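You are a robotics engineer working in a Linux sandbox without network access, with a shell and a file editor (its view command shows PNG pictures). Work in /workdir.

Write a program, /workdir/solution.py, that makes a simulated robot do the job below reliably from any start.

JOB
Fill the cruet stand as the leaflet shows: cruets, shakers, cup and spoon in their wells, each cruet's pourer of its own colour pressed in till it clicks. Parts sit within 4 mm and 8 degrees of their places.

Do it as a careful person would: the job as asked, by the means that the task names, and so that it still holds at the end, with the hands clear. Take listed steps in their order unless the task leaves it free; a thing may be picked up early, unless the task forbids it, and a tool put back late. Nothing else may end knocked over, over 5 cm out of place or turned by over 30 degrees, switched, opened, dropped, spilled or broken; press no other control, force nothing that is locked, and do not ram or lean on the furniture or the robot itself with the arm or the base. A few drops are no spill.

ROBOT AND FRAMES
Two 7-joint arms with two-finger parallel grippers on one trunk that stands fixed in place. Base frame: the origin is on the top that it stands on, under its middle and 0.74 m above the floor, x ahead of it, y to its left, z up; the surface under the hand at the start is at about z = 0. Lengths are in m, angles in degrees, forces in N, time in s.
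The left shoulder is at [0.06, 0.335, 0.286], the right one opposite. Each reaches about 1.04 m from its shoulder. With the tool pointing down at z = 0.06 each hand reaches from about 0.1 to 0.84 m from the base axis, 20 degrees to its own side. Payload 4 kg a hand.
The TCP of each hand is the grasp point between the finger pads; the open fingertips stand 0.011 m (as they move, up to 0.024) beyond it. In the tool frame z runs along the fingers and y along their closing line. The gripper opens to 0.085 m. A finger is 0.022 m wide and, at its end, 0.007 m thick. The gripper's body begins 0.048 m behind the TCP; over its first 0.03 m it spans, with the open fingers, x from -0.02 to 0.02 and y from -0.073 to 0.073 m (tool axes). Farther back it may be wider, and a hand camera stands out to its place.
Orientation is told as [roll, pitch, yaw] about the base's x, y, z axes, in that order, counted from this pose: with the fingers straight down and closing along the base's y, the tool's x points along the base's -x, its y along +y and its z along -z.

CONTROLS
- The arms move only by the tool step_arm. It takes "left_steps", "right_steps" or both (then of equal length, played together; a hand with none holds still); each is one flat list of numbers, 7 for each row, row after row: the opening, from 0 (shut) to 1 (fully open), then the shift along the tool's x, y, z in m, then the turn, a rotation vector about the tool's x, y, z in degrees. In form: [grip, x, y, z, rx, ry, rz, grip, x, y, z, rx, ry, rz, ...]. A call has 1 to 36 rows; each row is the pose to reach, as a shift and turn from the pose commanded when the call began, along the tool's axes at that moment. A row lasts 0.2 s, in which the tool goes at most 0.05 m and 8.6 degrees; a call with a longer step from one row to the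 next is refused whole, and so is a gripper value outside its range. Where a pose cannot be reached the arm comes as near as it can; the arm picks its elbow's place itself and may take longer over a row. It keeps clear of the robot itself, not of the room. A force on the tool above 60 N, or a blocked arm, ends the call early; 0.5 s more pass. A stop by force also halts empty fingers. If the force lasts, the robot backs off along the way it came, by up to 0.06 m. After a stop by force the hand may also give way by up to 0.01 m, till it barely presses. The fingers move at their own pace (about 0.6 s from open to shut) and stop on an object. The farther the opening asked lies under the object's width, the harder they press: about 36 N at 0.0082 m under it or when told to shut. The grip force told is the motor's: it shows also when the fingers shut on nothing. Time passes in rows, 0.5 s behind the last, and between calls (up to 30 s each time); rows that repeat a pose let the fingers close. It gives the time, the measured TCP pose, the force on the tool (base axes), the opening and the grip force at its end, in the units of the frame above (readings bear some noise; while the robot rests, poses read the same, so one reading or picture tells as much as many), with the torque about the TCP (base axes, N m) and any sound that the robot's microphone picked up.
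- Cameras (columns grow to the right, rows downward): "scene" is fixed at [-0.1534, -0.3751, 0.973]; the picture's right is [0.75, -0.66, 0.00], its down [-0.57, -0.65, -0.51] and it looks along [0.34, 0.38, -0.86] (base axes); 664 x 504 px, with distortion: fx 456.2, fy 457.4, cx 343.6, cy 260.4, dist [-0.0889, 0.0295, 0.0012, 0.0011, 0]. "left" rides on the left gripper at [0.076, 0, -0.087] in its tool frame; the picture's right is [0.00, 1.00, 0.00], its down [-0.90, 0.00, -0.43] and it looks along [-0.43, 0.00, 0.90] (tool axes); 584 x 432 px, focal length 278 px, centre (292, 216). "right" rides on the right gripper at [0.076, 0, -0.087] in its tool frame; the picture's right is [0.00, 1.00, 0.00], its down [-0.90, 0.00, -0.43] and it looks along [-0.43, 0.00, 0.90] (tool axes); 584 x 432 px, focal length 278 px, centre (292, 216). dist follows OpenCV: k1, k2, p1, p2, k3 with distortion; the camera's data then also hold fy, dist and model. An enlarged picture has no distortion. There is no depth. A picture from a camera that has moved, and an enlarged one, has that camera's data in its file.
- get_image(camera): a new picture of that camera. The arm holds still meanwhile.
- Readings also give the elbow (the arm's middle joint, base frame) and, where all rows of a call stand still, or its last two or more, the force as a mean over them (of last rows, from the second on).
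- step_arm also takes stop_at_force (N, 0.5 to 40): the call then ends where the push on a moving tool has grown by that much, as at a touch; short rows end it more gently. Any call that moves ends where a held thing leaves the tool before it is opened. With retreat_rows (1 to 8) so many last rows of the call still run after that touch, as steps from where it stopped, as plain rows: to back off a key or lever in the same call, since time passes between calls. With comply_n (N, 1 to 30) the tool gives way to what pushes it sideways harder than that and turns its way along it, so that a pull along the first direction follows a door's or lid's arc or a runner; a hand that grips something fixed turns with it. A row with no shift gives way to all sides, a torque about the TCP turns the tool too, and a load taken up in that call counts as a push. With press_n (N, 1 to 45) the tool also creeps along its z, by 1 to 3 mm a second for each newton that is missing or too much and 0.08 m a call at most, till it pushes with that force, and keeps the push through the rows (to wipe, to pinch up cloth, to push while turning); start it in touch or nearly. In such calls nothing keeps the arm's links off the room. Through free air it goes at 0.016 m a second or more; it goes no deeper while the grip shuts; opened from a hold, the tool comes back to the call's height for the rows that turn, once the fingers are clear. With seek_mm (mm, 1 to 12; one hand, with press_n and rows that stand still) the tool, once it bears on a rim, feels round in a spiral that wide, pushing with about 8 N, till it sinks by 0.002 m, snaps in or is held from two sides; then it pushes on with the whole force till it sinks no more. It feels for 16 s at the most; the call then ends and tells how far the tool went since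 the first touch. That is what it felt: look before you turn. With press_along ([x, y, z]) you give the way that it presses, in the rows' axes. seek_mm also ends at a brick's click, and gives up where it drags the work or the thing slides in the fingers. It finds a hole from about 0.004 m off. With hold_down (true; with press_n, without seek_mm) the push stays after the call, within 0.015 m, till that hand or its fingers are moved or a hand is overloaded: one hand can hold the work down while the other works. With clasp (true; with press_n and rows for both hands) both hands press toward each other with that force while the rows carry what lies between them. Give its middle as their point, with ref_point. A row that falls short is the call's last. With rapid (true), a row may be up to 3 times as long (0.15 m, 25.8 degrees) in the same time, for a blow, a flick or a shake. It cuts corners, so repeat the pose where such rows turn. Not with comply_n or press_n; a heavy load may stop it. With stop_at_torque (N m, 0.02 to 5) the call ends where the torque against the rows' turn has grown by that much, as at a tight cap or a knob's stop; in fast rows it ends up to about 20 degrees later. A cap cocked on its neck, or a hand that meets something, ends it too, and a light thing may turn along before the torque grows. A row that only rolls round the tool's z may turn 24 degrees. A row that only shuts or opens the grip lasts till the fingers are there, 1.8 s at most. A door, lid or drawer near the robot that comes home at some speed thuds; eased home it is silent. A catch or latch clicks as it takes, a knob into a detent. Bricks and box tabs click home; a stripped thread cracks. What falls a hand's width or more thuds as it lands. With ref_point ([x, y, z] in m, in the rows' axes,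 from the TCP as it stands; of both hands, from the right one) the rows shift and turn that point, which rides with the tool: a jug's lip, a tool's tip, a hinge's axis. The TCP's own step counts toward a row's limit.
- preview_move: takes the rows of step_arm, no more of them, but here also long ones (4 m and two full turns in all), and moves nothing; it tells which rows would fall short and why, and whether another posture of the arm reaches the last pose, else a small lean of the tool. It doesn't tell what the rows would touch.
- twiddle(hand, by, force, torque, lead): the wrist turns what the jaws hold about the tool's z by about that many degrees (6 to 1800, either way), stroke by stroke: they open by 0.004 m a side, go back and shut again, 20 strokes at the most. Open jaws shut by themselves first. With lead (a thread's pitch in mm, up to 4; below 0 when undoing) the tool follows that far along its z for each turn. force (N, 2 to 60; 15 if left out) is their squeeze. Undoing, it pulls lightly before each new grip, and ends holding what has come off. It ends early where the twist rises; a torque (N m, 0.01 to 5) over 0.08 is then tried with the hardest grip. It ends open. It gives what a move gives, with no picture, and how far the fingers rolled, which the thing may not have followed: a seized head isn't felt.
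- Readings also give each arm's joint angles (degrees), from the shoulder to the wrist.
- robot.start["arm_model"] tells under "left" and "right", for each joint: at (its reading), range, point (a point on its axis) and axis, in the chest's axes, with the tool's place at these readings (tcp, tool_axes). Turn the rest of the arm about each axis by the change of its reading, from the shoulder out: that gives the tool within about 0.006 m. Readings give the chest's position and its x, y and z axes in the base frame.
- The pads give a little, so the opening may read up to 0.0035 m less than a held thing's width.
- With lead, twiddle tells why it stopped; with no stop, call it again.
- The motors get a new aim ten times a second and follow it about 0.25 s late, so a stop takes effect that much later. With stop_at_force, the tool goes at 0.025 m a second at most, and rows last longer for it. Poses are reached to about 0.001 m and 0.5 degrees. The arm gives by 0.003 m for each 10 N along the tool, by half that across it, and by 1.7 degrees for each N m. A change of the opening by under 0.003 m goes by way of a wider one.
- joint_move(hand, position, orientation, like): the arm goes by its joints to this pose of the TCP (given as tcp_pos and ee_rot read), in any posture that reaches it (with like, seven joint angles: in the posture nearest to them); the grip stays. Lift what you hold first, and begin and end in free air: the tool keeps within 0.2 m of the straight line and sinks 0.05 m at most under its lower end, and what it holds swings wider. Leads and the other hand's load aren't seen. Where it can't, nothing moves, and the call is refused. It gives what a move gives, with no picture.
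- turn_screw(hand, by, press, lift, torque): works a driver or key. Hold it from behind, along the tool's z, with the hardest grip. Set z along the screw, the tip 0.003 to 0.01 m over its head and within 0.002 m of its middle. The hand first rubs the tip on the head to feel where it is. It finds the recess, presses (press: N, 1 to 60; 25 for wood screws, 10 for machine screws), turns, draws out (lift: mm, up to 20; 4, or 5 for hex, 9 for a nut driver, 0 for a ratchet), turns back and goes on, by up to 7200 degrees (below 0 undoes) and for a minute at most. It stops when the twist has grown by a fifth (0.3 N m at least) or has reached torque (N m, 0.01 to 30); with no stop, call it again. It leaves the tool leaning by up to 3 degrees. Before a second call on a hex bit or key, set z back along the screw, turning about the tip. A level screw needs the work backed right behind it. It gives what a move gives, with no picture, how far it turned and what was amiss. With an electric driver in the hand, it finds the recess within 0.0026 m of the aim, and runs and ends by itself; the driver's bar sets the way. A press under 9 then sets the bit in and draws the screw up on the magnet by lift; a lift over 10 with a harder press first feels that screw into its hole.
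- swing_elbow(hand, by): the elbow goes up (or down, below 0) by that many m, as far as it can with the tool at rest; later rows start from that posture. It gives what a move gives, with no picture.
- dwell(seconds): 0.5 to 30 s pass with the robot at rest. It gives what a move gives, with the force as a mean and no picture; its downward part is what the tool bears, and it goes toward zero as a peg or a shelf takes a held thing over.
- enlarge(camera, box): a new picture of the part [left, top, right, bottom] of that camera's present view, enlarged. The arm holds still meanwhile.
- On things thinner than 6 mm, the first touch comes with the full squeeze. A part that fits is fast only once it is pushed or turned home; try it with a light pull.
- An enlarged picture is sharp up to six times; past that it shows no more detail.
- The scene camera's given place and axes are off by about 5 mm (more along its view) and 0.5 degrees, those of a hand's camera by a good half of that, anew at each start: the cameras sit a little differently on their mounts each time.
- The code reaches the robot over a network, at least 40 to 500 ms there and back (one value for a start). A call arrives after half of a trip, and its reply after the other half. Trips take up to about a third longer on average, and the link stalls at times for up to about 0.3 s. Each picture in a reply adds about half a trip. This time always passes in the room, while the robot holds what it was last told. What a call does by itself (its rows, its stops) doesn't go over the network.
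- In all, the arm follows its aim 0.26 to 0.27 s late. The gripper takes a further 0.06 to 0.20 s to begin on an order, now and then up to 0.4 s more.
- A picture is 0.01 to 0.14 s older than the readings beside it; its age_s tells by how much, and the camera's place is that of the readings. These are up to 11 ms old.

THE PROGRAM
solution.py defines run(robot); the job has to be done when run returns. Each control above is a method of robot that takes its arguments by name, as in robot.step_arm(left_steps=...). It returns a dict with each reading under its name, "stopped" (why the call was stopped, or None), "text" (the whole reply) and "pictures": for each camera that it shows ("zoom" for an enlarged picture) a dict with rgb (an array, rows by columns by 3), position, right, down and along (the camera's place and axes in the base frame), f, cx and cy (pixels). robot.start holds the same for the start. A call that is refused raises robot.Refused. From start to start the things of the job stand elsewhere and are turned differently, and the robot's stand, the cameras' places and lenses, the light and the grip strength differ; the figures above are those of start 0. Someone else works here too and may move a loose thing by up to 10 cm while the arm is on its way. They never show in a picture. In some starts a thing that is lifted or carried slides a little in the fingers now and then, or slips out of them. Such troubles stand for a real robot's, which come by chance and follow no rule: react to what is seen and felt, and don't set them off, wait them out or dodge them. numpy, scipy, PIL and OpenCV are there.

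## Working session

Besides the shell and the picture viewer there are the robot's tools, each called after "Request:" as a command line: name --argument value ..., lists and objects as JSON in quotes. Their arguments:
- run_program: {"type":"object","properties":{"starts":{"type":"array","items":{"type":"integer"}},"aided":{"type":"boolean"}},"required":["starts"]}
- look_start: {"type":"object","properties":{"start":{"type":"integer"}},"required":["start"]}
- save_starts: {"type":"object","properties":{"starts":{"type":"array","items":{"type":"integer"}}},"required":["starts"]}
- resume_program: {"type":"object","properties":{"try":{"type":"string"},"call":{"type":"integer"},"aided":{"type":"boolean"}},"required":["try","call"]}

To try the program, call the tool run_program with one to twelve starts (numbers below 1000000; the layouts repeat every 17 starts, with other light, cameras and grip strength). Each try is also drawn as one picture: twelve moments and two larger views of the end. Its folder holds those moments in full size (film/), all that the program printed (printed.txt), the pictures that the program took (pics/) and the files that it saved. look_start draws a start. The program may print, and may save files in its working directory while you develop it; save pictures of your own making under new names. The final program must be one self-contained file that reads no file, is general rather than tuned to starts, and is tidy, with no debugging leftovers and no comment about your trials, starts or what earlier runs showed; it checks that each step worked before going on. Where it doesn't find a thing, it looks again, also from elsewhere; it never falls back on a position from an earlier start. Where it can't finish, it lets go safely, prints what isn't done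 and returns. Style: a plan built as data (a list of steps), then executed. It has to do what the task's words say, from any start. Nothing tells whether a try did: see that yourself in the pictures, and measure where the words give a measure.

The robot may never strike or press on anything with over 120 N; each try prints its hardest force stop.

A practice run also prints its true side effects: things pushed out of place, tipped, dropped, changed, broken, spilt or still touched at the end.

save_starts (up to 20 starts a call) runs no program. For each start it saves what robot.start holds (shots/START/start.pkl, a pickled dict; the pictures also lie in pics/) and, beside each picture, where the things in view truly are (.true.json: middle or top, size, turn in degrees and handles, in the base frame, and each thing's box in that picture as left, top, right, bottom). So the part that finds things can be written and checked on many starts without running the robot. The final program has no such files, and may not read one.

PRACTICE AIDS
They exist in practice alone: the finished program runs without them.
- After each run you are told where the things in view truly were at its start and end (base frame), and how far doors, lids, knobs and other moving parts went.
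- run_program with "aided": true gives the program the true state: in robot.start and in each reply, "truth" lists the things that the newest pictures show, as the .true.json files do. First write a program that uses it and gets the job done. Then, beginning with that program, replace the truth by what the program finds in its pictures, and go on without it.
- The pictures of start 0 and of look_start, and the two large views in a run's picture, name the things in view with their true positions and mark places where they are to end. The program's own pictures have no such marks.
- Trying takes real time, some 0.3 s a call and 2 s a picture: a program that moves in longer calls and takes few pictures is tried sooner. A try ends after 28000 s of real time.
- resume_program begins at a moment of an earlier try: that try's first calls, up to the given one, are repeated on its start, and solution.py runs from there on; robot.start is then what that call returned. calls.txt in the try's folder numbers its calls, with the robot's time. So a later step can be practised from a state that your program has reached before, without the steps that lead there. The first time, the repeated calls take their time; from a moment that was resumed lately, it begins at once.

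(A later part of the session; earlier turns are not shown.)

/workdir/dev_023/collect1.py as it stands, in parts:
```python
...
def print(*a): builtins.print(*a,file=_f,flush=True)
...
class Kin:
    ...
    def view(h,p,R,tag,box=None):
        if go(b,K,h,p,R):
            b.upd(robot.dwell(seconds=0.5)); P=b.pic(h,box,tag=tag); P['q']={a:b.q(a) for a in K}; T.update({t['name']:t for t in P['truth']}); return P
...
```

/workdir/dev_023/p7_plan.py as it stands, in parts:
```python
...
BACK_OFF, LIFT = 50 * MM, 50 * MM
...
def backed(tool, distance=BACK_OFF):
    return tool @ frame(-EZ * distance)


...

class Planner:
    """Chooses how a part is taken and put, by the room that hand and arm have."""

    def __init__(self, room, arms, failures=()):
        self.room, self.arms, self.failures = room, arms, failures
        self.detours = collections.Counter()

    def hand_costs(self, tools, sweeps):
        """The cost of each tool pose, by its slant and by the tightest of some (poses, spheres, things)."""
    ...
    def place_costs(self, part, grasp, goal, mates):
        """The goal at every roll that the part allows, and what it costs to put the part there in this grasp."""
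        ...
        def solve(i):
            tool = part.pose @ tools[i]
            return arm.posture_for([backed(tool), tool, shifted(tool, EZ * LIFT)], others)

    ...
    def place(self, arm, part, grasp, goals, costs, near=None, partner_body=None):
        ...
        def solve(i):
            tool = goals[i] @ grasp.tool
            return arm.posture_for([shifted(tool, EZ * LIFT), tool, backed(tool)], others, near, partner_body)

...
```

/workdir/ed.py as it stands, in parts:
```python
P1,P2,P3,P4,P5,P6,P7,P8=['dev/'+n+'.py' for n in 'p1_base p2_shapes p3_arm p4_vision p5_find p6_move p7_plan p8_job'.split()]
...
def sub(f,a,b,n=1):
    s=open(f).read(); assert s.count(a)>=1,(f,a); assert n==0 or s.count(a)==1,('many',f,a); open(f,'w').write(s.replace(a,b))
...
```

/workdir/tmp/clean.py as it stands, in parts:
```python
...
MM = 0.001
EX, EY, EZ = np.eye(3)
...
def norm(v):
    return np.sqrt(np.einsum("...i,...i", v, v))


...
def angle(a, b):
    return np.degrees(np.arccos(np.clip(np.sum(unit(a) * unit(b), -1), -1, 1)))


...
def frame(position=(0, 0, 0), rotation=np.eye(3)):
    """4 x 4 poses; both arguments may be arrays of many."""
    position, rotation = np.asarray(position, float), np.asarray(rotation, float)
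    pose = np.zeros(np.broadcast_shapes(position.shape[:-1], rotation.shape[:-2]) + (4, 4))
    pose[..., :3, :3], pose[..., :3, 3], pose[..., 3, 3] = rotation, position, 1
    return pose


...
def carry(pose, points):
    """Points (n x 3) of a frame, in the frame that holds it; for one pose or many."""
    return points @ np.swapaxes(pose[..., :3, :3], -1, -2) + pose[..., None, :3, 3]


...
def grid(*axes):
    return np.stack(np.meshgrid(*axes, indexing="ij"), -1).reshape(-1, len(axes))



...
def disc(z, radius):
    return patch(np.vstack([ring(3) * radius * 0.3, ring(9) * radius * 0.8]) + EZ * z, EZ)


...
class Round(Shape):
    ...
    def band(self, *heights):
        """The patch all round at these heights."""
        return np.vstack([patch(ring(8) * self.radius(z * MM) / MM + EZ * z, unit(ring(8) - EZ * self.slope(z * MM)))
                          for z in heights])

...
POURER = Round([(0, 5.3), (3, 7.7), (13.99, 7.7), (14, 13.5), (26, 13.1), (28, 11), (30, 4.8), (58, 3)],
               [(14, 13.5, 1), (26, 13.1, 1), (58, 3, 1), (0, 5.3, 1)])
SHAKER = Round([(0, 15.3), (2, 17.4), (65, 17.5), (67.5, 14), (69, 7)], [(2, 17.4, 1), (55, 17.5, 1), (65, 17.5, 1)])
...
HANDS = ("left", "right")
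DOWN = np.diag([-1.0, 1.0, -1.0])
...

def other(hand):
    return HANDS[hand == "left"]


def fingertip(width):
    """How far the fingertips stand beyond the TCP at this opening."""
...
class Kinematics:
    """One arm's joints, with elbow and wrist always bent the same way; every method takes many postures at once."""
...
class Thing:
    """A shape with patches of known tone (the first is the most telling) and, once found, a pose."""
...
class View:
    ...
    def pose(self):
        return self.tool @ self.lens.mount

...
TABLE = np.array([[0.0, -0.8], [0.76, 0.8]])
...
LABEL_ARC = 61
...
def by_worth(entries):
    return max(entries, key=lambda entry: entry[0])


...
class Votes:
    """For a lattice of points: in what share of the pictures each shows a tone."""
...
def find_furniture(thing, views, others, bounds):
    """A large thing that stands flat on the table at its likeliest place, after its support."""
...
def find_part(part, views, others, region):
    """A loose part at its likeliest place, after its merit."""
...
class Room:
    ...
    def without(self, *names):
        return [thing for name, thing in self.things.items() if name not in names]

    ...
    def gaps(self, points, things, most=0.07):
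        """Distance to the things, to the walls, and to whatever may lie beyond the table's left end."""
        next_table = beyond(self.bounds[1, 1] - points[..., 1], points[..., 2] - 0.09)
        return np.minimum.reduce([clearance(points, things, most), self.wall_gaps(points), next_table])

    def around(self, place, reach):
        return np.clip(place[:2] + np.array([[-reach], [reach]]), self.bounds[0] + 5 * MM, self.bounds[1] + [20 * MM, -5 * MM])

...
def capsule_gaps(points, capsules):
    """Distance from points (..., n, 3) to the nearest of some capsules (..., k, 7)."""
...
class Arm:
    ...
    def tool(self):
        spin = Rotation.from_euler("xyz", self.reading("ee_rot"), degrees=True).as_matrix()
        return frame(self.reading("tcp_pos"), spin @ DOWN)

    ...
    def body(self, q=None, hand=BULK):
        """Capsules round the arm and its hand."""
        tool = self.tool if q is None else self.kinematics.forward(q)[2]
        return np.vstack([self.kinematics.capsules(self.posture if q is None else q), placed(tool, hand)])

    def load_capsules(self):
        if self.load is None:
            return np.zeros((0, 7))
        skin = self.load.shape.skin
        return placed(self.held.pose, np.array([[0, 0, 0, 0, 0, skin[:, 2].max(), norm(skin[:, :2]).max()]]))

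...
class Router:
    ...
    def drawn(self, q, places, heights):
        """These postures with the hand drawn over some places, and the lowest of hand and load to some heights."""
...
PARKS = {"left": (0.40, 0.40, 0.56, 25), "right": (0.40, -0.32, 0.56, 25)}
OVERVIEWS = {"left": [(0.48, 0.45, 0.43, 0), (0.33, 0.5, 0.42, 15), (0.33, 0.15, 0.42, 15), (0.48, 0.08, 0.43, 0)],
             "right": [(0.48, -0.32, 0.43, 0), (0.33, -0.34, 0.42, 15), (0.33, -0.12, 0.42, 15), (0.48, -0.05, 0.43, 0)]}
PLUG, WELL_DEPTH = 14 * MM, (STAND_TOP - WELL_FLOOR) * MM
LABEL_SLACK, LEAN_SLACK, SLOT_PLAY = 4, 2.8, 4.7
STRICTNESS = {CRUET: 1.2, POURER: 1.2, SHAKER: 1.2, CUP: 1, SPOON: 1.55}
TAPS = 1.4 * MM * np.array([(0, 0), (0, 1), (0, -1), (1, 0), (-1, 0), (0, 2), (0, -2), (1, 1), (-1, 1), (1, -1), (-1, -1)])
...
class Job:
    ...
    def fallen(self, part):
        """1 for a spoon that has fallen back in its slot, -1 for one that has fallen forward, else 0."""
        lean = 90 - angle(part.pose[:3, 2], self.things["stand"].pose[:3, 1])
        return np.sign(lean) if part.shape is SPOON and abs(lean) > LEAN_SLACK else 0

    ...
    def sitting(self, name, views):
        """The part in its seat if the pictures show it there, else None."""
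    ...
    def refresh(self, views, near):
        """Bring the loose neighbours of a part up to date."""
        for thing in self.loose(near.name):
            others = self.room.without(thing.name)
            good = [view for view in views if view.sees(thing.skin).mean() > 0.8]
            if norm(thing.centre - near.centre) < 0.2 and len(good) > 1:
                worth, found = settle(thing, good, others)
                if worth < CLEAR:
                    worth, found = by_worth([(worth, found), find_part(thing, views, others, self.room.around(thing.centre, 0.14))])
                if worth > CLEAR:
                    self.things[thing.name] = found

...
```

```bash
cd /workdir && cat > tmp/wrap.py <<'E'
import ast,glob,tokenize,io
LIM=120
def breaks(src):
    lines=src.split('\n'); cands={}
    stack=[]
    toks=list(tokenize.generate_tokens(io.StringIO(src).readline))
    fdepth=0
    for i,t in enumerate(toks):
        if t.type==tokenize.FSTRING_START: fdepth+=1
        if t.type==tokenize.FSTRING_END: fdepth-=1; continue
        if fdepth: continue
        if t.type==tokenize.OP and t.string in '([{': stack.append(t.end[1])
        elif t.type==tokenize.OP and t.string in ')]}': stack.pop()
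        elif stack:
            if t.string==',' : cands.setdefault(t.start[0],[]).append((len(stack),1,t.end[1],stack[-1]))
            elif t.string in('for',): cands.setdefault(t.start[0],[]).append((len(stack),0,t.start[1],stack[-1]))
            elif t.string in('if','and','or'): cands.setdefault(t.start[0],[]).append((len(stack),0.5,t.start[1],stack[-1]))
            elif t.string in('+','-','&','*') and lines[t.start[0]-1][t.start[1]-1]==' ' and lines[t.start[0]-1][t.end[1]:t.end[1]+1]==' ': cands.setdefault(t.start[0],[]).append((len(stack),2+(t.string=='*'),t.start[1],stack[-1]))
    return lines,cands
for f in sorted(glob.glob('dev/p[0-9]_*.py')):
    src=open(f).read(); lines,c=breaks(src)
    for n in range(len(lines),0,-1):
        l=lines[n-1]
        if len(l)>LIM:
            ok=[(d,k,-p,ind) for d,k,p,ind in c.get(n,[]) if len(l[:p].rstrip())<=LIM and ind+len(l[p:].strip())<=LIM and l[p:].strip() and p>ind+8]
            if not ok: print('MANUAL',f,n,l); continue
            d,k,p,ind=min(ok); p=-p
            lines[n-1:n]=[l[:p].rstrip(),' '*ind+l[p:].strip()]
            print('\n'.join(lines[n-1:n+1]))
    new='\n'.join(lines)
    assert ast.dump(ast.parse(new))==ast.dump(ast.parse(src))
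    import sys
    if len(sys.argv)>1: open(f,'w').write(new)
E
python tmp/wrap.py
```

```text
MANUAL dev/p4_vision.py 150                     probes = points[test, None] + (near * (far / near) ** np.linspace(0, 1, 24))[..., None] * rays[test, None]
    values = cv2.remap(image, pixels.reshape(len(pixels), -1, 2), None, cv2.INTER_LINEAR,
                       borderMode=cv2.BORDER_REPLICATE)
    parts += [Thing(name, SHAKER,
                    [("steel", np.vstack([disc(68, 14), SHAKER.band(60)])), (tone, SHAKER.band(5, 20, 34, 51))])
                 Thing("drying board", DRYING_BOARD, [("bamboo", bamboo)]),
                 Thing("bamboo board", BOARD, [("bamboo", bamboo)])]
    window = ndimage.gaussian_filter1d(ndimage.uniform_filter1d(evidence, 2 * LABEL_ARC + 1, mode="wrap"), 1.5,
                                       mode="wrap")
    guesses += [(side * pivot * axis, drop) for pivot in (8, 18, 30, 45, 60, 80) for side in (-1, 1)
                for drop in drops[::2]]
    guesses = [(0 * axis, shift)
               for shift in (*drops, *drops - EZ * 15 * MM, *grid((-8, 0, 8), [0], (0, 8, 16)) @ tool[:3, :3].T * MM)]
            poses = frame(np.append(spot, 0) + grid(*[np.arange(-2, 3) * step] * 2, [0])[:, None],
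                          spins) @ frame(-anchor)
    marks = [(tone, patches[:, 0] - 0.08 * shape.reach * patches[:, 1] * (shape is not SPOON))
             for tone, patches in part.paint]
    votes = Votes(views, [tone], TABLE, np.arange(places[:, 2].min(), places[:, 2].max() + 8 * MM, 8 * MM), 8 * MM,
                  others)
        return self.shares[tone].ravel()[np.ravel_multi_index(np.moveaxis(cells, -1, 0), self.shares[tone].shape,
                                                              mode="clip")]
            camera = np.array([[view.f, 0, view.middle[0]], [0, view.f, view.middle[1]],
                               [0, 0, 1]]) @ view.pose[:3, :3].T
            aim = self.drawn(aim[None], np.clip(place, [0.15, -0.4], [0.55, 0.5]),
                             random.uniform(0.04, self.ceiling - 0.15))
                across = self.drawn(np.linspace(*self.ends, count), places,
                                    np.linspace(*np.maximum(lows, height), count))
                places = np.linspace(*tools[:, :2, 3],
                                     count) + np.sin(np.linspace(0, np.pi, count))[:, None] * [bulge, 0]
                          self.kinematics.capsules(self.posture)[:3],
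                          placed(self.tool, hand_capsules(self.width)[:-2])])
        angles, before = Rotation.from_matrix(tool[:3, :3] @ DOWN).as_euler("xyz", degrees=True), (self.tool,
                                                                                                   self.posture)
        fits = sum(self.load.distance(pad + side * self.width * EY - slides[:, None]).min(1)
                   for side in (-0.5, 0.5)) > -0.8 * MM
MANUAL dev/p6_move.py 137         points, radii = np.hstack([links, carry(tools, self.BULK_BEADS[:, :3])]), np.append(radii, self.BULK_BEADS[:, 3])
        links = (joints[:, 1:4, None]
                 + np.diff(joints, axis=1)[:, 1:, None] * np.linspace(0, 1, 8)[:, None]).reshape(-1, 24, 3)
        return self.parked_body if self.load is None else np.vstack([self.body(),
                                                                     self.load_capsules()]) + self.STAND_OFF
    squares = (norm(points)[..., None] ** 2 - 2 * points @ np.swapaxes(starts, -1, -2)
               + norm(starts)[..., None, :] ** 2)
        return np.clip(place[:2] + np.array([[-reach], [reach]]), self.bounds[0] + 5 * MM,
                       self.bounds[1] + [20 * MM, -5 * MM])
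    bodies = np.vstack([arm.room.fixtures]
                       + [partner.body(hand=hand_capsules(partner.width))] * (partner.load is not None))
        for pull, behind, arm in itertools.product(pulls[np.argsort(costs)[:np.isfinite(costs).sum()]], (0.4, 0.2, 0),
                                                   self.arms):
        scope = np.minimum(np.minimum(self.room.gaps(ends + EZ * 0.04, walls), capsule_gaps(ends, self.room.fixtures)),
                           0.05).mean(1)
        solved = ((costs[i] + found[0], i, found[1])
                  for i in np.argsort(costs)[:np.isfinite(costs).sum()] if (found := solve(i)))
            costs += 4 * ((norm(tools[:, :3, 3] - failed[:3, 3]) < 10 * MM)
                          & (angle(tools[:, :3, 2], failed[:3, 2]) < 12)
        costs = self.hand_costs(tools, [(tools, shut, others)]
                                + [(backed(tools, d), spread, others) for d in (0, 0.025, BACK_OFF)]
        return np.where(gaps > 0, costs + (np.maximum(7 - gaps / MM, 0) / 3) ** 2 + 2 * np.maximum(2 - gaps / MM, 0),
                        np.inf)
    POURER: [(22, 26.8, 6.5, (0,), 0), (22, 26.8, 6.5, (15,), 0.3), (22, 26.8, 5, (30,), 0.6),
             (22.5, 26.8, 3.5, (45,), 1),
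        undone += [f"the label of the {name} is turned away"
                   for name, error in self.label_errors.items() if abs(error) > 8]
                self.seated = {name for name in self.seated if (part := self.sitting(name, views))
                               and not self.fallen(part)}
            askew = [name for name, error in self.label_errors.items() if abs(error) > LABEL_SLACK
                     and name in self.seated]
            if distance > 25 * MM or turning > 10 or np.isinf(self.planner.place_costs(arm.load, arm.grasp, goal,
                                                                                       mates)[1][0]):
MANUAL dev/p8_job.py 364         """Lower a load that hangs just over the floor of its seat; a spoon stays upright only against its slot's back wall."""
                worth, found = by_worth([(worth, found),
                                         find_part(part, views, others, self.room.around(part.centre, 0.16))])
            arm = self.view_from(self.nearest_arms(cruet), cruet, 0.26, views, 48,
                                 towards(0.9 * EZ - cruet.pose[:3, 1]))
                    worth, found = by_worth([(worth, found),
                                             find_part(thing, views, others, self.room.around(thing.centre, 0.14))])
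            supports = [support(thing, views, others + [mate for mate in group if mate is not thing])
                        for thing in group]
            worth, self.things[thing.name] = find_furniture(thing, views, self.room.without(thing.name),
                                                            self.room.bounds)
            colours = [colour(sample(view.rgb, view.project(points)))[view.sees(points)]
                       for view in views if view.lens is arm.lens]
TAPS = 1.4 * MM * np.array([(0, 0), (0, 1), (0, -1), (1, 0), (-1, 0), (0, 2), (0, -2), (1, 1), (-1, 1), (1, -1),
                            (-1, -1)])
             "right": [(0.48, -0.32, 0.43, 0), (0.33, -0.34, 0.42, 15), (0.33, -0.12, 0.42, 15),
                       (0.48, -0.05, 0.43, 0)]}
```

```bash
cd /workdir && sed -n '146,152p' dev/p4_vision.py; sed -n '60,75p;100,104p;252,256p;308,313p;335,338p;350,361p' dev/p5_find.py; sed -n '6,16p;66,88p;102,108p;222,232p' dev/p7_plan.py; sed -n 1,16p dv.py; cat ed.py
```

```text
            tests = (halves > 0) & (middles + halves > 2 * MM) & ((points[:, 2] < tops) | (rays[:, 2] < 0))
            for thing, middle, half, test in zip(things, middles, halves, tests):
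                if (test := test & free).any():
                    near, far = np.maximum(middle - half, 1.5 * MM)[test, None], (middle + half)[test, None]
                    probes = points[test, None] + (near * (far / near) ** np.linspace(0, 1, 24))[..., None] * rays[test, None]
                    free[test] = ~thing.shape.contains(local(thing.pose, probes)).any(1)
        return free
            free = view.open.copy()
            for thing in covered:
                view.paint_over(free, thing.skin)
            layers = np.dstack([view.tone(tone) * free for tone in tones] + [free]).astype(np.float32)
            layers = cv2.GaussianBlur(layers, (0, 0), 0.3 * step * view.f / max(view.pose[2, 3], 0.15))
            camera = np.array([[view.f, 0, view.middle[0]], [0, view.f, view.middle[1]], [0, 0, 1]]) @ view.pose[:3, :3].T
            for total, z in zip(totals, heights):
                plane = camera @ np.column_stack([EX * step, EY * step, np.append(region[0], z) - view.pose[:3, 3]])
                total += cv2.warpPerspective(layers, plane, size, flags=cv2.INTER_LINEAR | cv2.WARP_INVERSE_MAP)
        self.shares = {tone: (totals[..., i] / (totals[..., -1] + 0.4)).T.copy() for i, tone in enumerate(tones)}

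    def at(self, tone, points):
        cells = np.rint((points - self.low) / self.step).astype(np.int32)
        return self.shares[tone].ravel()[np.ravel_multi_index(np.moveaxis(cells, -1, 0), self.shares[tone].shape, mode="clip")]

    def peaks(self, tone, count):
    faces_robot = thing.shape is LEAFLET
    if faces_robot:
        halo = halo[halo[:, 1] < places[:, 1].min()]
    votes = Votes(views, [tone], TABLE, np.arange(places[:, 2].min(), places[:, 2].max() + 8 * MM, 8 * MM), 8 * MM, others)
    spots = grid(np.arange(0.13, 0.7, 0.02), np.arange(-0.5, 0.5, 0.02),

        def resting(spot, step, spins):
            poses = frame(np.append(spot, 0) + grid(*[np.arange(-2, 3) * step] * 2, [0])[:, None], spins) @ frame(-anchor)
            skin = carry(poses, shape.skin[::2])
            x, y = np.moveaxis(np.clip(np.rint((skin - corner)[..., :2] / (6 * MM)).astype(int), 0, 53), -1, 0)
        return marks.sum() / (len(marks) + 30) / (1 + slide / (2 * MM)) ** 0.1 / (1 + pivot / 2) ** 0.08, guess

    axis, drops = tool[:3, 1], -EZ * MM * np.array([[0], [5], [10]])
    guesses = [(0 * axis, shift) for shift in (*drops, *drops - EZ * 15 * MM, *grid((-8, 0, 8), [0], (0, 8, 16)) @ tool[:3, :3].T * MM)]
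    guesses += [(side * pivot * axis, drop) for pivot in (8, 18, 30, 45, 60, 80) for side in (-1, 1) for drop in drops[::2]]
    if by_bowl:
    trust = np.minimum(squareness, 1) / (weights + 1)
    evidence = paler * trust
    window = ndimage.gaussian_filter1d(ndimage.uniform_filter1d(evidence, 2 * LABEL_ARC + 1, mode="wrap"), 1.5, mode="wrap")
    window += 0.01 * ndimage.gaussian_filter1d(evidence, 40, mode="wrap")
    wood = patch(grid(np.linspace(-122, 122, 9), [-64, -38, -14, 22, 42, 64], [STAND_TOP]), EZ)
    bamboo = patch(grid(*[np.linspace(-112, 112, 6)] * 2, [12]), EZ)
    furniture = [Thing("stand", STAND, [("walnut", wood)]), Thing("leaflet", LEAFLET, [("white", LEAFLET.face)]),
                 Thing("drying board", DRYING_BOARD, [("bamboo", bamboo)]), Thing("bamboo board", BOARD, [("bamboo", bamboo)])]
    parts = [Thing(name, CRUET, [(tone, CRUET.band(10, 25, 40, 76, 86, 96, 110))]) for name, tone in CRUETS.items()]
    parts += [Thing(tone + " pourer", POURER, [(tone, POURER.band(17, 22, 27, 29)), ("black", POURER.band(7))])
              for tone in CRUETS.values()]
    parts += [Thing(name, SHAKER, [("steel", np.vstack([disc(68, 14), SHAKER.band(60)])), (tone, SHAKER.band(5, 20, 34, 51))])
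              for name, tone in (("salt shaker", "white"), ("pepper shaker", "black"))]
    parts += [Thing("cup", CUP, [("steel", np.vstack([disc(56, 27), disc(56, 18), CUP.band(28)]))]),
              Thing("spoon", SPOON, [("steel", SPOON.face)])]
    return furniture, parts
# fingertips go past that point, the slants of the tool from the axis, and a cost.
HOLDS = {
    CRUET: [(112, 26.2, 9, (0,), 0), (112, 26.2, 9, (15,), 1.5), (113, 26.2, 7, (30, 45), 2),
            (62, 44, 11, (45, 60, 75, 90, 105, 125), 1.5)],
    POURER: [(22, 26.8, 6.5, (0,), 0), (22, 26.8, 6.5, (15,), 0.3), (22, 26.8, 5, (30,), 0.6), (22.5, 26.8, 3.5, (45,), 1),
             (27, 26.8, 6, (60, 75), 0.8), (26, 26.8, 6, (90,), 0.8), (26, 26.8, 3, (60, 90), 2.5),
             (46, 7.6, 5, (0, 30, 60, 90), 7), (20, 26.8, 4, (120, 150), 1)],
    SHAKER: [(54, 35, 12, (0, 15), 0), (50, 35, 8, (30, 60, 75, 90), 0.2), (50, 35, 6, (45,), 0.3),
             (25, 35, 6, (90, 110), 1.5), (20, 35, 7, (135,), 1)],
    CUP: [(52, 57.6, 14, (0, 15), 0), (51, 57.6, 11, (30, 45, 60, 75, 90), 0.3), (18, 50, 10, (110, 135), 1)],
    SPOON: [(69, 14, 1, (45,), 0), (70, 14, 2.5, (52,), 0), (71, 14, 4, (60,), 0), (74, 14, 6.5, (75, 90), 0),
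        """The cost of each tool pose, by its slant and by the tightest of some (poses, spheres, things)."""
        costs = (angle(tools[:, :3, 2], -EZ) / 50) ** 2
        gaps = np.where(costs < 3.4, 1.0, -1.0)
        for poses, spheres, things in sweeps:
            if (alive := gaps > 0).any():
                gaps[alive] = np.minimum(gaps[alive], self.room.hand_gaps(poses[alive], spheres, things))
        return np.where(gaps > 0, costs + (np.maximum(7 - gaps / MM, 0) / 3) ** 2 + 2 * np.maximum(2 - gaps / MM, 0), np.inf)

    def pick_costs(self, part, grasp):
        """The grasp at every roll that the part allows, and what each costs."""
        up = part.pose[2, :3]
        rolls = rolled(part.shape, flat(0, 0, 0 if part.shape is SPOON else np.degrees(np.arctan2(up[1], up[0]))))
        tools, others = part.pose @ rolls @ grasp.tool, self.room.without(part.name)
        shut, spread = hand_beads(grasp.width), hand_beads(grasp.width + FINGER_ROOM)
        costs = self.hand_costs(tools, [(tools, shut, others)] + [(backed(tools, d), spread, others) for d in (0, 0.025, BACK_OFF)]
                                + [(shifted(tools, EZ * rise), shut, others) for rise in (LIFT / 2, LIFT)])
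        if part.shape is CRUET:
            costs += (norm(tools[:, :2, 3] - part.centre[:2]) / (25 * MM)) ** 2
        for failed in self.failures:
            costs += 4 * ((norm(tools[:, :3, 3] - failed[:3, 3]) < 10 * MM) & (angle(tools[:, :3, 2], failed[:3, 2]) < 12)
                          & (np.abs(tools[:, :3, 1] @ failed[:3, 1]) > 0.9))
        return rolls @ grasp.tool, costs

    @staticmethod
    def cheapest(costs, solve, count=4):
        """Of the first few workable choices by these costs, the cheapest in all: (cost, index, posture)."""
        solved = ((costs[i] + found[0], i, found[1]) for i in np.argsort(costs)[:np.isfinite(costs).sum()] if (found := solve(i)))
        return min(itertools.islice(solved, count), key=lambda entry: entry[0], default=None)

    def pick(self, arm, part, grasp, tools, costs):
        pulls = ring(16) * 50 * MM
        trails = part.skin + EZ * 3 * MM + pulls[:, None, None] * np.linspace(0, 1, 5)[:, None, None]
        gaps = np.minimum(self.room.gaps(trails, others), capsule_gaps(trails, self.room.fixtures)).min(2)
        ends = (part.skin + pulls[:, None]) * [1, 1, 0] + EZ * (part.low[2] + 15 * MM)
        scope = np.minimum(np.minimum(self.room.gaps(ends + EZ * 0.04, walls), capsule_gaps(ends, self.room.fixtures)), 0.05).mean(1)
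        costs = norm((part.centre + pulls - [0.38, 0, 0])[:, :2] * [2, 1]) - 3 * scope
        costs[gaps.min(1) < np.minimum(gaps[:, 0], 0) - MM] = np.inf
        for pull, behind, arm in itertools.product(pulls[np.argsort(costs)[:np.isfinite(costs).sum()]], (0.4, 0.2, 0), self.arms):
            tools = backed(frame(top - behind * pull, ATTITUDES), fingertip(0))
            ways = shifted(tools[:, None], np.array([EZ * 30 * MM, 0 * pull, pull, pull + EZ * 30 * MM]))
            if best := self.cheapest(self.hand_costs(tools, [(ways[:, i], spheres, others) for i in range(4)]),
"""dev helpers"""
import sys,glob,pickle,time
for f in sorted(glob.glob('/workdir/dev/p[0-9]_*.py')): exec(compile(open(f).read(),f,'exec'))
from data import load
from mont import mont
np.set_printoptions(precision=2,suppress=True,linewidth=160)
NAMES={'cup':'steel mixing cup','spoon':'steel tablespoon','stand':'cruet stand'}
def mkviews(L,S):
    K={h:Kinematics(S,h) for h in HANDS}; lens={}; V=[]
    for P in L:
        h=P['hand']; tool=frame(*P['tcp'])
        if h not in lens: lens[h]=Lens(P,tool)
        o=other(h)
        body=np.vstack([TRUNK,placed(tool,np.vstack([finger_capsules(P['width']),PALM])),K[h].capsules(P['q'][h])[:3],K[o].capsules(P['q'][o]),placed(K[o].forward(P['q'][o])[2],np.vstack([finger_capsules(0.085),PALM,CAMERA_BODY]))])
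        v=View(P,lens[h],tool,body); v.tag=P['tag']; v.hand=h; v.raw=P['rgb']; V.append(v)
    return V,lens
P1,P2,P3,P4,P5,P6,P7,P8=['dev/'+n+'.py' for n in 'p1_base p2_shapes p3_arm p4_vision p5_find p6_move p7_plan p8_job'.split()]
XD='dev/x_debug.py'
def sub(f,a,b,n=1):
    s=open(f).read(); assert s.count(a)>=1,(f,a); assert n==0 or s.count(a)==1,('many',f,a); open(f,'w').write(s.replace(a,b))
def cut(f,a,b,new):
    """replace from the start of a up to (not including) b"""
    s=open(f).read(); assert s.count(a)==1,(f,a,s.count(a)); i=s.index(a); j=s.index(b,i+1); open(f,'w').write(s[:i]+new+s[j:])
```

```bash
cd /workdir && cat > tmp/e1.py <<'E'
from ed import *
sub(P3,'''def other(hand):
    return HANDS[hand == "left"]


''','')
sub('dv.py',"NAMES={'cup'","def other(hand): return HANDS[hand=='left']\nNAMES={'cup'")
sub(P4,'''                    probes = points[test, None] + (near * (far / near) ** np.linspace(0, 1, 24))[..., None] * rays[test, None]
''','''                    depths = near * (far / near) ** np.linspace(0, 1, 24)
                    probes = points[test, None] + depths[..., None] * rays[test, None]
''')
sub(P5,'''            camera = np.array([[view.f, 0, view.middle[0]], [0, view.f, view.middle[1]], [0, 0, 1]]) @ view.pose[:3, :3].T
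''','''            camera = np.column_stack([view.f * EX, view.f * EY, [*view.middle, 1]]) @ view.pose[:3, :3].T
''')
sub(P5,'''        cells = np.rint((points - self.low) / self.step).astype(np.int32)
        return self.shares[tone].ravel()[np.ravel_multi_index(np.moveaxis(cells, -1, 0), self.shares[tone].shape, mode="clip")]
''','''        cells, shares = np.rint((points - self.low) / self.step).astype(np.int32), self.shares[tone]
        return shares.ravel()[np.ravel_multi_index(np.moveaxis(cells, -1, 0), shares.shape, mode="clip")]
''')
sub(P5,'''    votes = Votes(views, [tone], TABLE, np.arange(places[:, 2].min(), places[:, 2].max() + 8 * MM, 8 * MM), 8 * MM, others)
''','''    heights = np.arange(places[:, 2].min(), places[:, 2].max() + 8 * MM, 8 * MM)
    votes = Votes(views, [tone], TABLE, heights, 8 * MM, others)
''')
sub(P5,'''            poses = frame(np.append(spot, 0) + grid(*[np.arange(-2, 3) * step] * 2, [0])[:, None], spins) @ frame(-anchor)
''','''            lattice = np.append(spot, 0) + grid(*[np.arange(-2, 3) * step] * 2, [0])
            poses = frame(lattice[:, None], spins) @ frame(-anchor)
''')
sub(P5,'''    guesses = [(0 * axis, shift) for shift in (*drops, *drops - EZ * 15 * MM, *grid((-8, 0, 8), [0], (0, 8, 16)) @ tool[:3, :3].T * MM)]
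''','''    sideways = grid((-8, 0, 8), [0], (0, 8, 16)) @ tool[:3, :3].T * MM
    guesses = [(0 * axis, shift) for shift in (*drops, *drops - EZ * 15 * MM, *sideways)]
''')
sub(P5,'''    window = ndimage.gaussian_filter1d(ndimage.uniform_filter1d(evidence, 2 * LABEL_ARC + 1, mode="wrap"), 1.5, mode="wrap")
''','''    window = ndimage.uniform_filter1d(evidence, 2 * LABEL_ARC + 1, mode="wrap")
    window = ndimage.gaussian_filter1d(window, 1.5, mode="wrap")
''')
sub(P5,'''    parts += [Thing(name, SHAKER, [("steel", np.vstack([disc(68, 14), SHAKER.band(60)])), (tone, SHAKER.band(5, 20, 34, 51))])
''','''    cap = np.vstack([disc(68, 14), SHAKER.band(60)])
    parts += [Thing(name, SHAKER, [("steel", cap), (tone, SHAKER.band(5, 20, 34, 51))])
''')
sub(P6,'''                places = np.linspace(*tools[:, :2, 3], count) + np.sin(np.linspace(0, np.pi, count))[:, None] * [bulge, 0]
                across = self.drawn(np.linspace(*self.ends, count), places, np.linspace(*np.maximum(lows, height), count))
                yield [self.ends[0], *across, self.ends[1]]
''','''                places = np.linspace(*tools[:, :2, 3], count)
                places[:, 0] += bulge * np.sin(np.linspace(0, np.pi, count))
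                heights = np.linspace(*np.maximum(lows, height), count)
                yield [self.ends[0], *self.drawn(np.linspace(*self.ends, count), places, heights), self.ends[1]]
''')
sub(P6,'''        angles, before = Rotation.from_matrix(tool[:3, :3] @ DOWN).as_euler("xyz", degrees=True), (self.tool, self.posture)
''','''        before = self.tool, self.posture
        angles = Rotation.from_matrix(tool[:3, :3] @ DOWN).as_euler("xyz", degrees=True)
''')
sub(P6,'''        links = (joints[:, 1:4, None] + np.diff(joints, axis=1)[:, 1:, None] * np.linspace(0, 1, 8)[:, None]).reshape(-1, 24, 3)
        radii = np.repeat(Kinematics.LINK_RADII[1:], 8)
''','''        links = joints[:, 1:4, None] + np.diff(joints, axis=1)[:, 1:, None] * np.linspace(0, 1, 8)[:, None]
        links, radii = links.reshape(-1, 24, 3), np.repeat(Kinematics.LINK_RADII[1:], 8)
''')
sub(P6,'''        points, radii = np.hstack([links, carry(tools, self.BULK_BEADS[:, :3])]), np.append(radii, self.BULK_BEADS[:, 3])
''','''        points = np.hstack([links, carry(tools, self.BULK_BEADS[:, :3])])
        radii = np.append(radii, self.BULK_BEADS[:, 3])
''')
sub(P6,'''        return self.parked_body if self.load is None else np.vstack([self.body(), self.load_capsules()]) + self.STAND_OFF
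''','''        if self.load is None:
            return self.parked_body
        return np.vstack([self.body(), self.load_capsules()]) + self.STAND_OFF
''')
sub(P6,'''    squares = (norm(points)[..., None] ** 2 - 2 * points @ np.swapaxes(starts, -1, -2) + norm(starts)[..., None, :] ** 2)
''','''    squares = norm(points)[..., None] ** 2 - 2 * points @ np.swapaxes(starts, -1, -2) + norm(starts)[..., None, :] ** 2
''')
sub(P6,'''        return np.clip(place[:2] + np.array([[-reach], [reach]]), self.bounds[0] + 5 * MM, self.bounds[1] + [20 * MM, -5 * MM])
''','''        return np.clip(place[:2] + np.array([[-reach], [reach]]), *self.bounds + np.array([[5, 5], [20, -5]]) * MM)
''')
sub(P7,'''    POURER: [(22, 26.8, 6.5, (0,), 0), (22, 26.8, 6.5, (15,), 0.3), (22, 26.8, 5, (30,), 0.6), (22.5, 26.8, 3.5, (45,), 1),
             (27, 26.8, 6, (60, 75), 0.8), (26, 26.8, 6, (90,), 0.8), (26, 26.8, 3, (60, 90), 2.5),
             (46, 7.6, 5, (0, 30, 60, 90), 7), (20, 26.8, 4, (120, 150), 1)],
''','''    POURER: [(22, 26.8, 6.5, (0,), 0), (22, 26.8, 6.5, (15,), 0.3), (22, 26.8, 5, (30,), 0.6),
             (22.5, 26.8, 3.5, (45,), 1), (27, 26.8, 6, (60, 75), 0.8), (26, 26.8, 6, (90,), 0.8),
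             (26, 26.8, 3, (60, 90), 2.5), (46, 7.6, 5, (0, 30, 60, 90), 7), (20, 26.8, 4, (120, 150), 1)],
''')
sub(P7,'''        return np.where(gaps > 0, costs + (np.maximum(7 - gaps / MM, 0) / 3) ** 2 + 2 * np.maximum(2 - gaps / MM, 0), np.inf)
''','''        costs += (np.maximum(7 - gaps / MM, 0) / 3) ** 2 + 2 * np.maximum(2 - gaps / MM, 0)
        return np.where(gaps > 0, costs, np.inf)
''')
sub(P7,'''        costs = self.hand_costs(tools, [(tools, shut, others)] + [(backed(tools, d), spread, others) for d in (0, 0.025, BACK_OFF)]
''','''        costs = self.hand_costs(tools, [(tools, shut, others)]
                                + [(backed(tools, back), spread, others) for back in (0, 0.025, BACK_OFF)]
''')
sub(P7,'''            costs += 4 * ((norm(tools[:, :3, 3] - failed[:3, 3]) < 10 * MM) & (angle(tools[:, :3, 2], failed[:3, 2]) < 12)
                          & (np.abs(tools[:, :3, 1] @ failed[:3, 1]) > 0.9))
''','''            alike = (angle(tools[:, :3, 2], failed[:3, 2]) < 12) & (np.abs(tools[:, :3, 1] @ failed[:3, 1]) > 0.9)
            costs += 4 * (alike & (norm(tools[:, :3, 3] - failed[:3, 3]) < 10 * MM))
''')
sub(P7,'''        solved = ((costs[i] + found[0], i, found[1]) for i in np.argsort(costs)[:np.isfinite(costs).sum()] if (found := solve(i)))
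''','''        solved = ((costs[i] + found[0], i, found[1]) for i in ranked(costs) if (found := solve(i)))
''')
sub(P7,'''        scope = np.minimum(np.minimum(self.room.gaps(ends + EZ * 0.04, walls), capsule_gaps(ends, self.room.fixtures)), 0.05).mean(1)
        costs = norm((part.centre + pulls - [0.38, 0, 0])[:, :2] * [2, 1]) - 3 * scope
''','''        scope = np.minimum(self.room.gaps(ends + EZ * 0.04, walls), capsule_gaps(ends, self.room.fixtures))
        costs = norm((part.centre + pulls - [0.38, 0, 0])[:, :2] * [2, 1]) - 3 * np.minimum(scope, 0.05).mean(1)
''')
sub(P7,"pulls[np.argsort(costs)[:np.isfinite(costs).sum()]]","pulls[ranked(costs)]")
sub(P7,'''class Planner''','''def ranked(costs):
    """The indices of the finite costs, the lowest first."""
    return np.argsort(costs)[:np.isfinite(costs).sum()]


class Planner''')
sub(P8,'''OVERVIEWS = {"left": [(0.48, 0.45, 0.43, 0), (0.33, 0.5, 0.42, 15), (0.33, 0.15, 0.42, 15), (0.48, 0.08, 0.43, 0)],
             "right": [(0.48, -0.32, 0.43, 0), (0.33, -0.34, 0.42, 15), (0.33, -0.12, 0.42, 15), (0.48, -0.05, 0.43, 0)]}
''','''OVERVIEWS = {
    "left": [(0.48, 0.45, 0.43, 0), (0.33, 0.5, 0.42, 15), (0.33, 0.15, 0.42, 15), (0.48, 0.08, 0.43, 0)],
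    "right": [(0.48, -0.32, 0.43, 0), (0.33, -0.34, 0.42, 15), (0.33, -0.12, 0.42, 15), (0.48, -0.05, 0.43, 0)],
}
''')
sub(P8,'''TAPS = 1.4 * MM * np.array([(0, 0), (0, 1), (0, -1), (1, 0), (-1, 0), (0, 2), (0, -2), (1, 1), (-1, 1), (1, -1), (-1, -1)])
''','''TAPS = 1.4 * MM * np.array([(0, 0), (0, 1), (0, -1), (1, 0), (-1, 0), (0, 2), (0, -2),
                            (1, 1), (-1, 1), (1, -1), (-1, -1)])
''')
sub(P8,'''"""Lower a load that hangs just over the floor of its seat; a spoon stays upright only against its slot's back wall."""''',
'''"""Lower a load that hangs just over its seat's floor; a spoon is stood against its slot's back wall."""''')
sub(P8,'''            if distance > 25 * MM or turning > 10 or np.isinf(self.planner.place_costs(arm.load, arm.grasp, goal, mates)[1][0]):
''','''            cost = self.planner.place_costs(arm.load, arm.grasp, goal, mates)[1][0]
            if distance > 25 * MM or turning > 10 or np.isinf(cost):
''')
sub(P8,'''                    worth, found = by_worth([(worth, found), find_part(thing, views, others, self.room.around(thing.centre, 0.14))])
''','''                    region = self.room.around(thing.centre, 0.14)
                    worth, found = by_worth([(worth, found), find_part(thing, views, others, region)])
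''')
sub(P8,'''                worth, found = by_worth([(worth, found), find_part(part, views, others, self.room.around(part.centre, 0.16))])
''','''                region = self.room.around(part.centre, 0.16)
                worth, found = by_worth([(worth, found), find_part(part, views, others, region)])
''')
sub(P8,'''            worth, self.things[thing.name] = find_furniture(thing, views, self.room.without(thing.name), self.room.bounds)
''','''            others = self.room.without(thing.name)
            worth, self.things[thing.name] = find_furniture(thing, views, others, self.room.bounds)
''')
sub(P8,'''                self.seated = {name for name in self.seated if (part := self.sitting(name, views)) and not self.fallen(part)}
''','''                self.seated = {name for name in self.seated
                               if (part := self.sitting(name, views)) and not self.fallen(part)}
''')
sub(P8,'''            askew = [name for name, error in self.label_errors.items() if abs(error) > LABEL_SLACK and name in self.seated]
''','''            askew = [name for name, error in self.label_errors.items()
                     if abs(error) > LABEL_SLACK and name in self.seated]
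''')
E
PYTHONPATH=. python tmp/e1.py && python tmp/wrap.py w && grep -n "argsort(costs)" dev/p[0-9]*.py; grep -n -B3 -A3 "^def ranked" dev/p7_plan.py
```

```text
    values = cv2.remap(image, pixels.reshape(len(pixels), -1, 2), None, cv2.INTER_LINEAR,
                       borderMode=cv2.BORDER_REPLICATE)
                 Thing("drying board", DRYING_BOARD, [("bamboo", bamboo)]),
                 Thing("bamboo board", BOARD, [("bamboo", bamboo)])]
    guesses += [(side * pivot * axis, drop) for pivot in (8, 18, 30, 45, 60, 80) for side in (-1, 1)
                for drop in drops[::2]]
    marks = [(tone, patches[:, 0] - 0.08 * shape.reach * patches[:, 1] * (shape is not SPOON))
             for tone, patches in part.paint]
            aim = self.drawn(aim[None], np.clip(place, [0.15, -0.4], [0.55, 0.5]),
                             random.uniform(0.04, self.ceiling - 0.15))
                          self.kinematics.capsules(self.posture)[:3],
                          placed(self.tool, hand_capsules(self.width)[:-2])])
        fits = sum(self.load.distance(pad + side * self.width * EY - slides[:, None]).min(1)
                   for side in (-0.5, 0.5)) > -0.8 * MM
    bodies = np.vstack([arm.room.fixtures]
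                       + [partner.body(hand=hand_capsules(partner.width))] * (partner.load is not None))
        undone += [f"the label of the {name} is turned away"
                   for name, error in self.label_errors.items() if abs(error) > 8]
            arm = self.view_from(self.nearest_arms(cruet), cruet, 0.26, views, 48,
                                 towards(0.9 * EZ - cruet.pose[:3, 1]))
            supports = [support(thing, views, others + [mate for mate in group if mate is not thing])
                        for thing in group]
            colours = [colour(sample(view.rgb, view.project(points)))[view.sees(points)]
                       for view in views if view.lens is arm.lens]
dev/p7_plan.py:60:    return np.argsort(costs)[:np.isfinite(costs).sum()]
55-    return pose[None] if shape is SPOON else pose @ ROLLS
56-
57-
58:def ranked(costs):
59-    """The indices of the finite costs, the lowest first."""
60-    return np.argsort(costs)[:np.isfinite(costs).sum()]
61-
```

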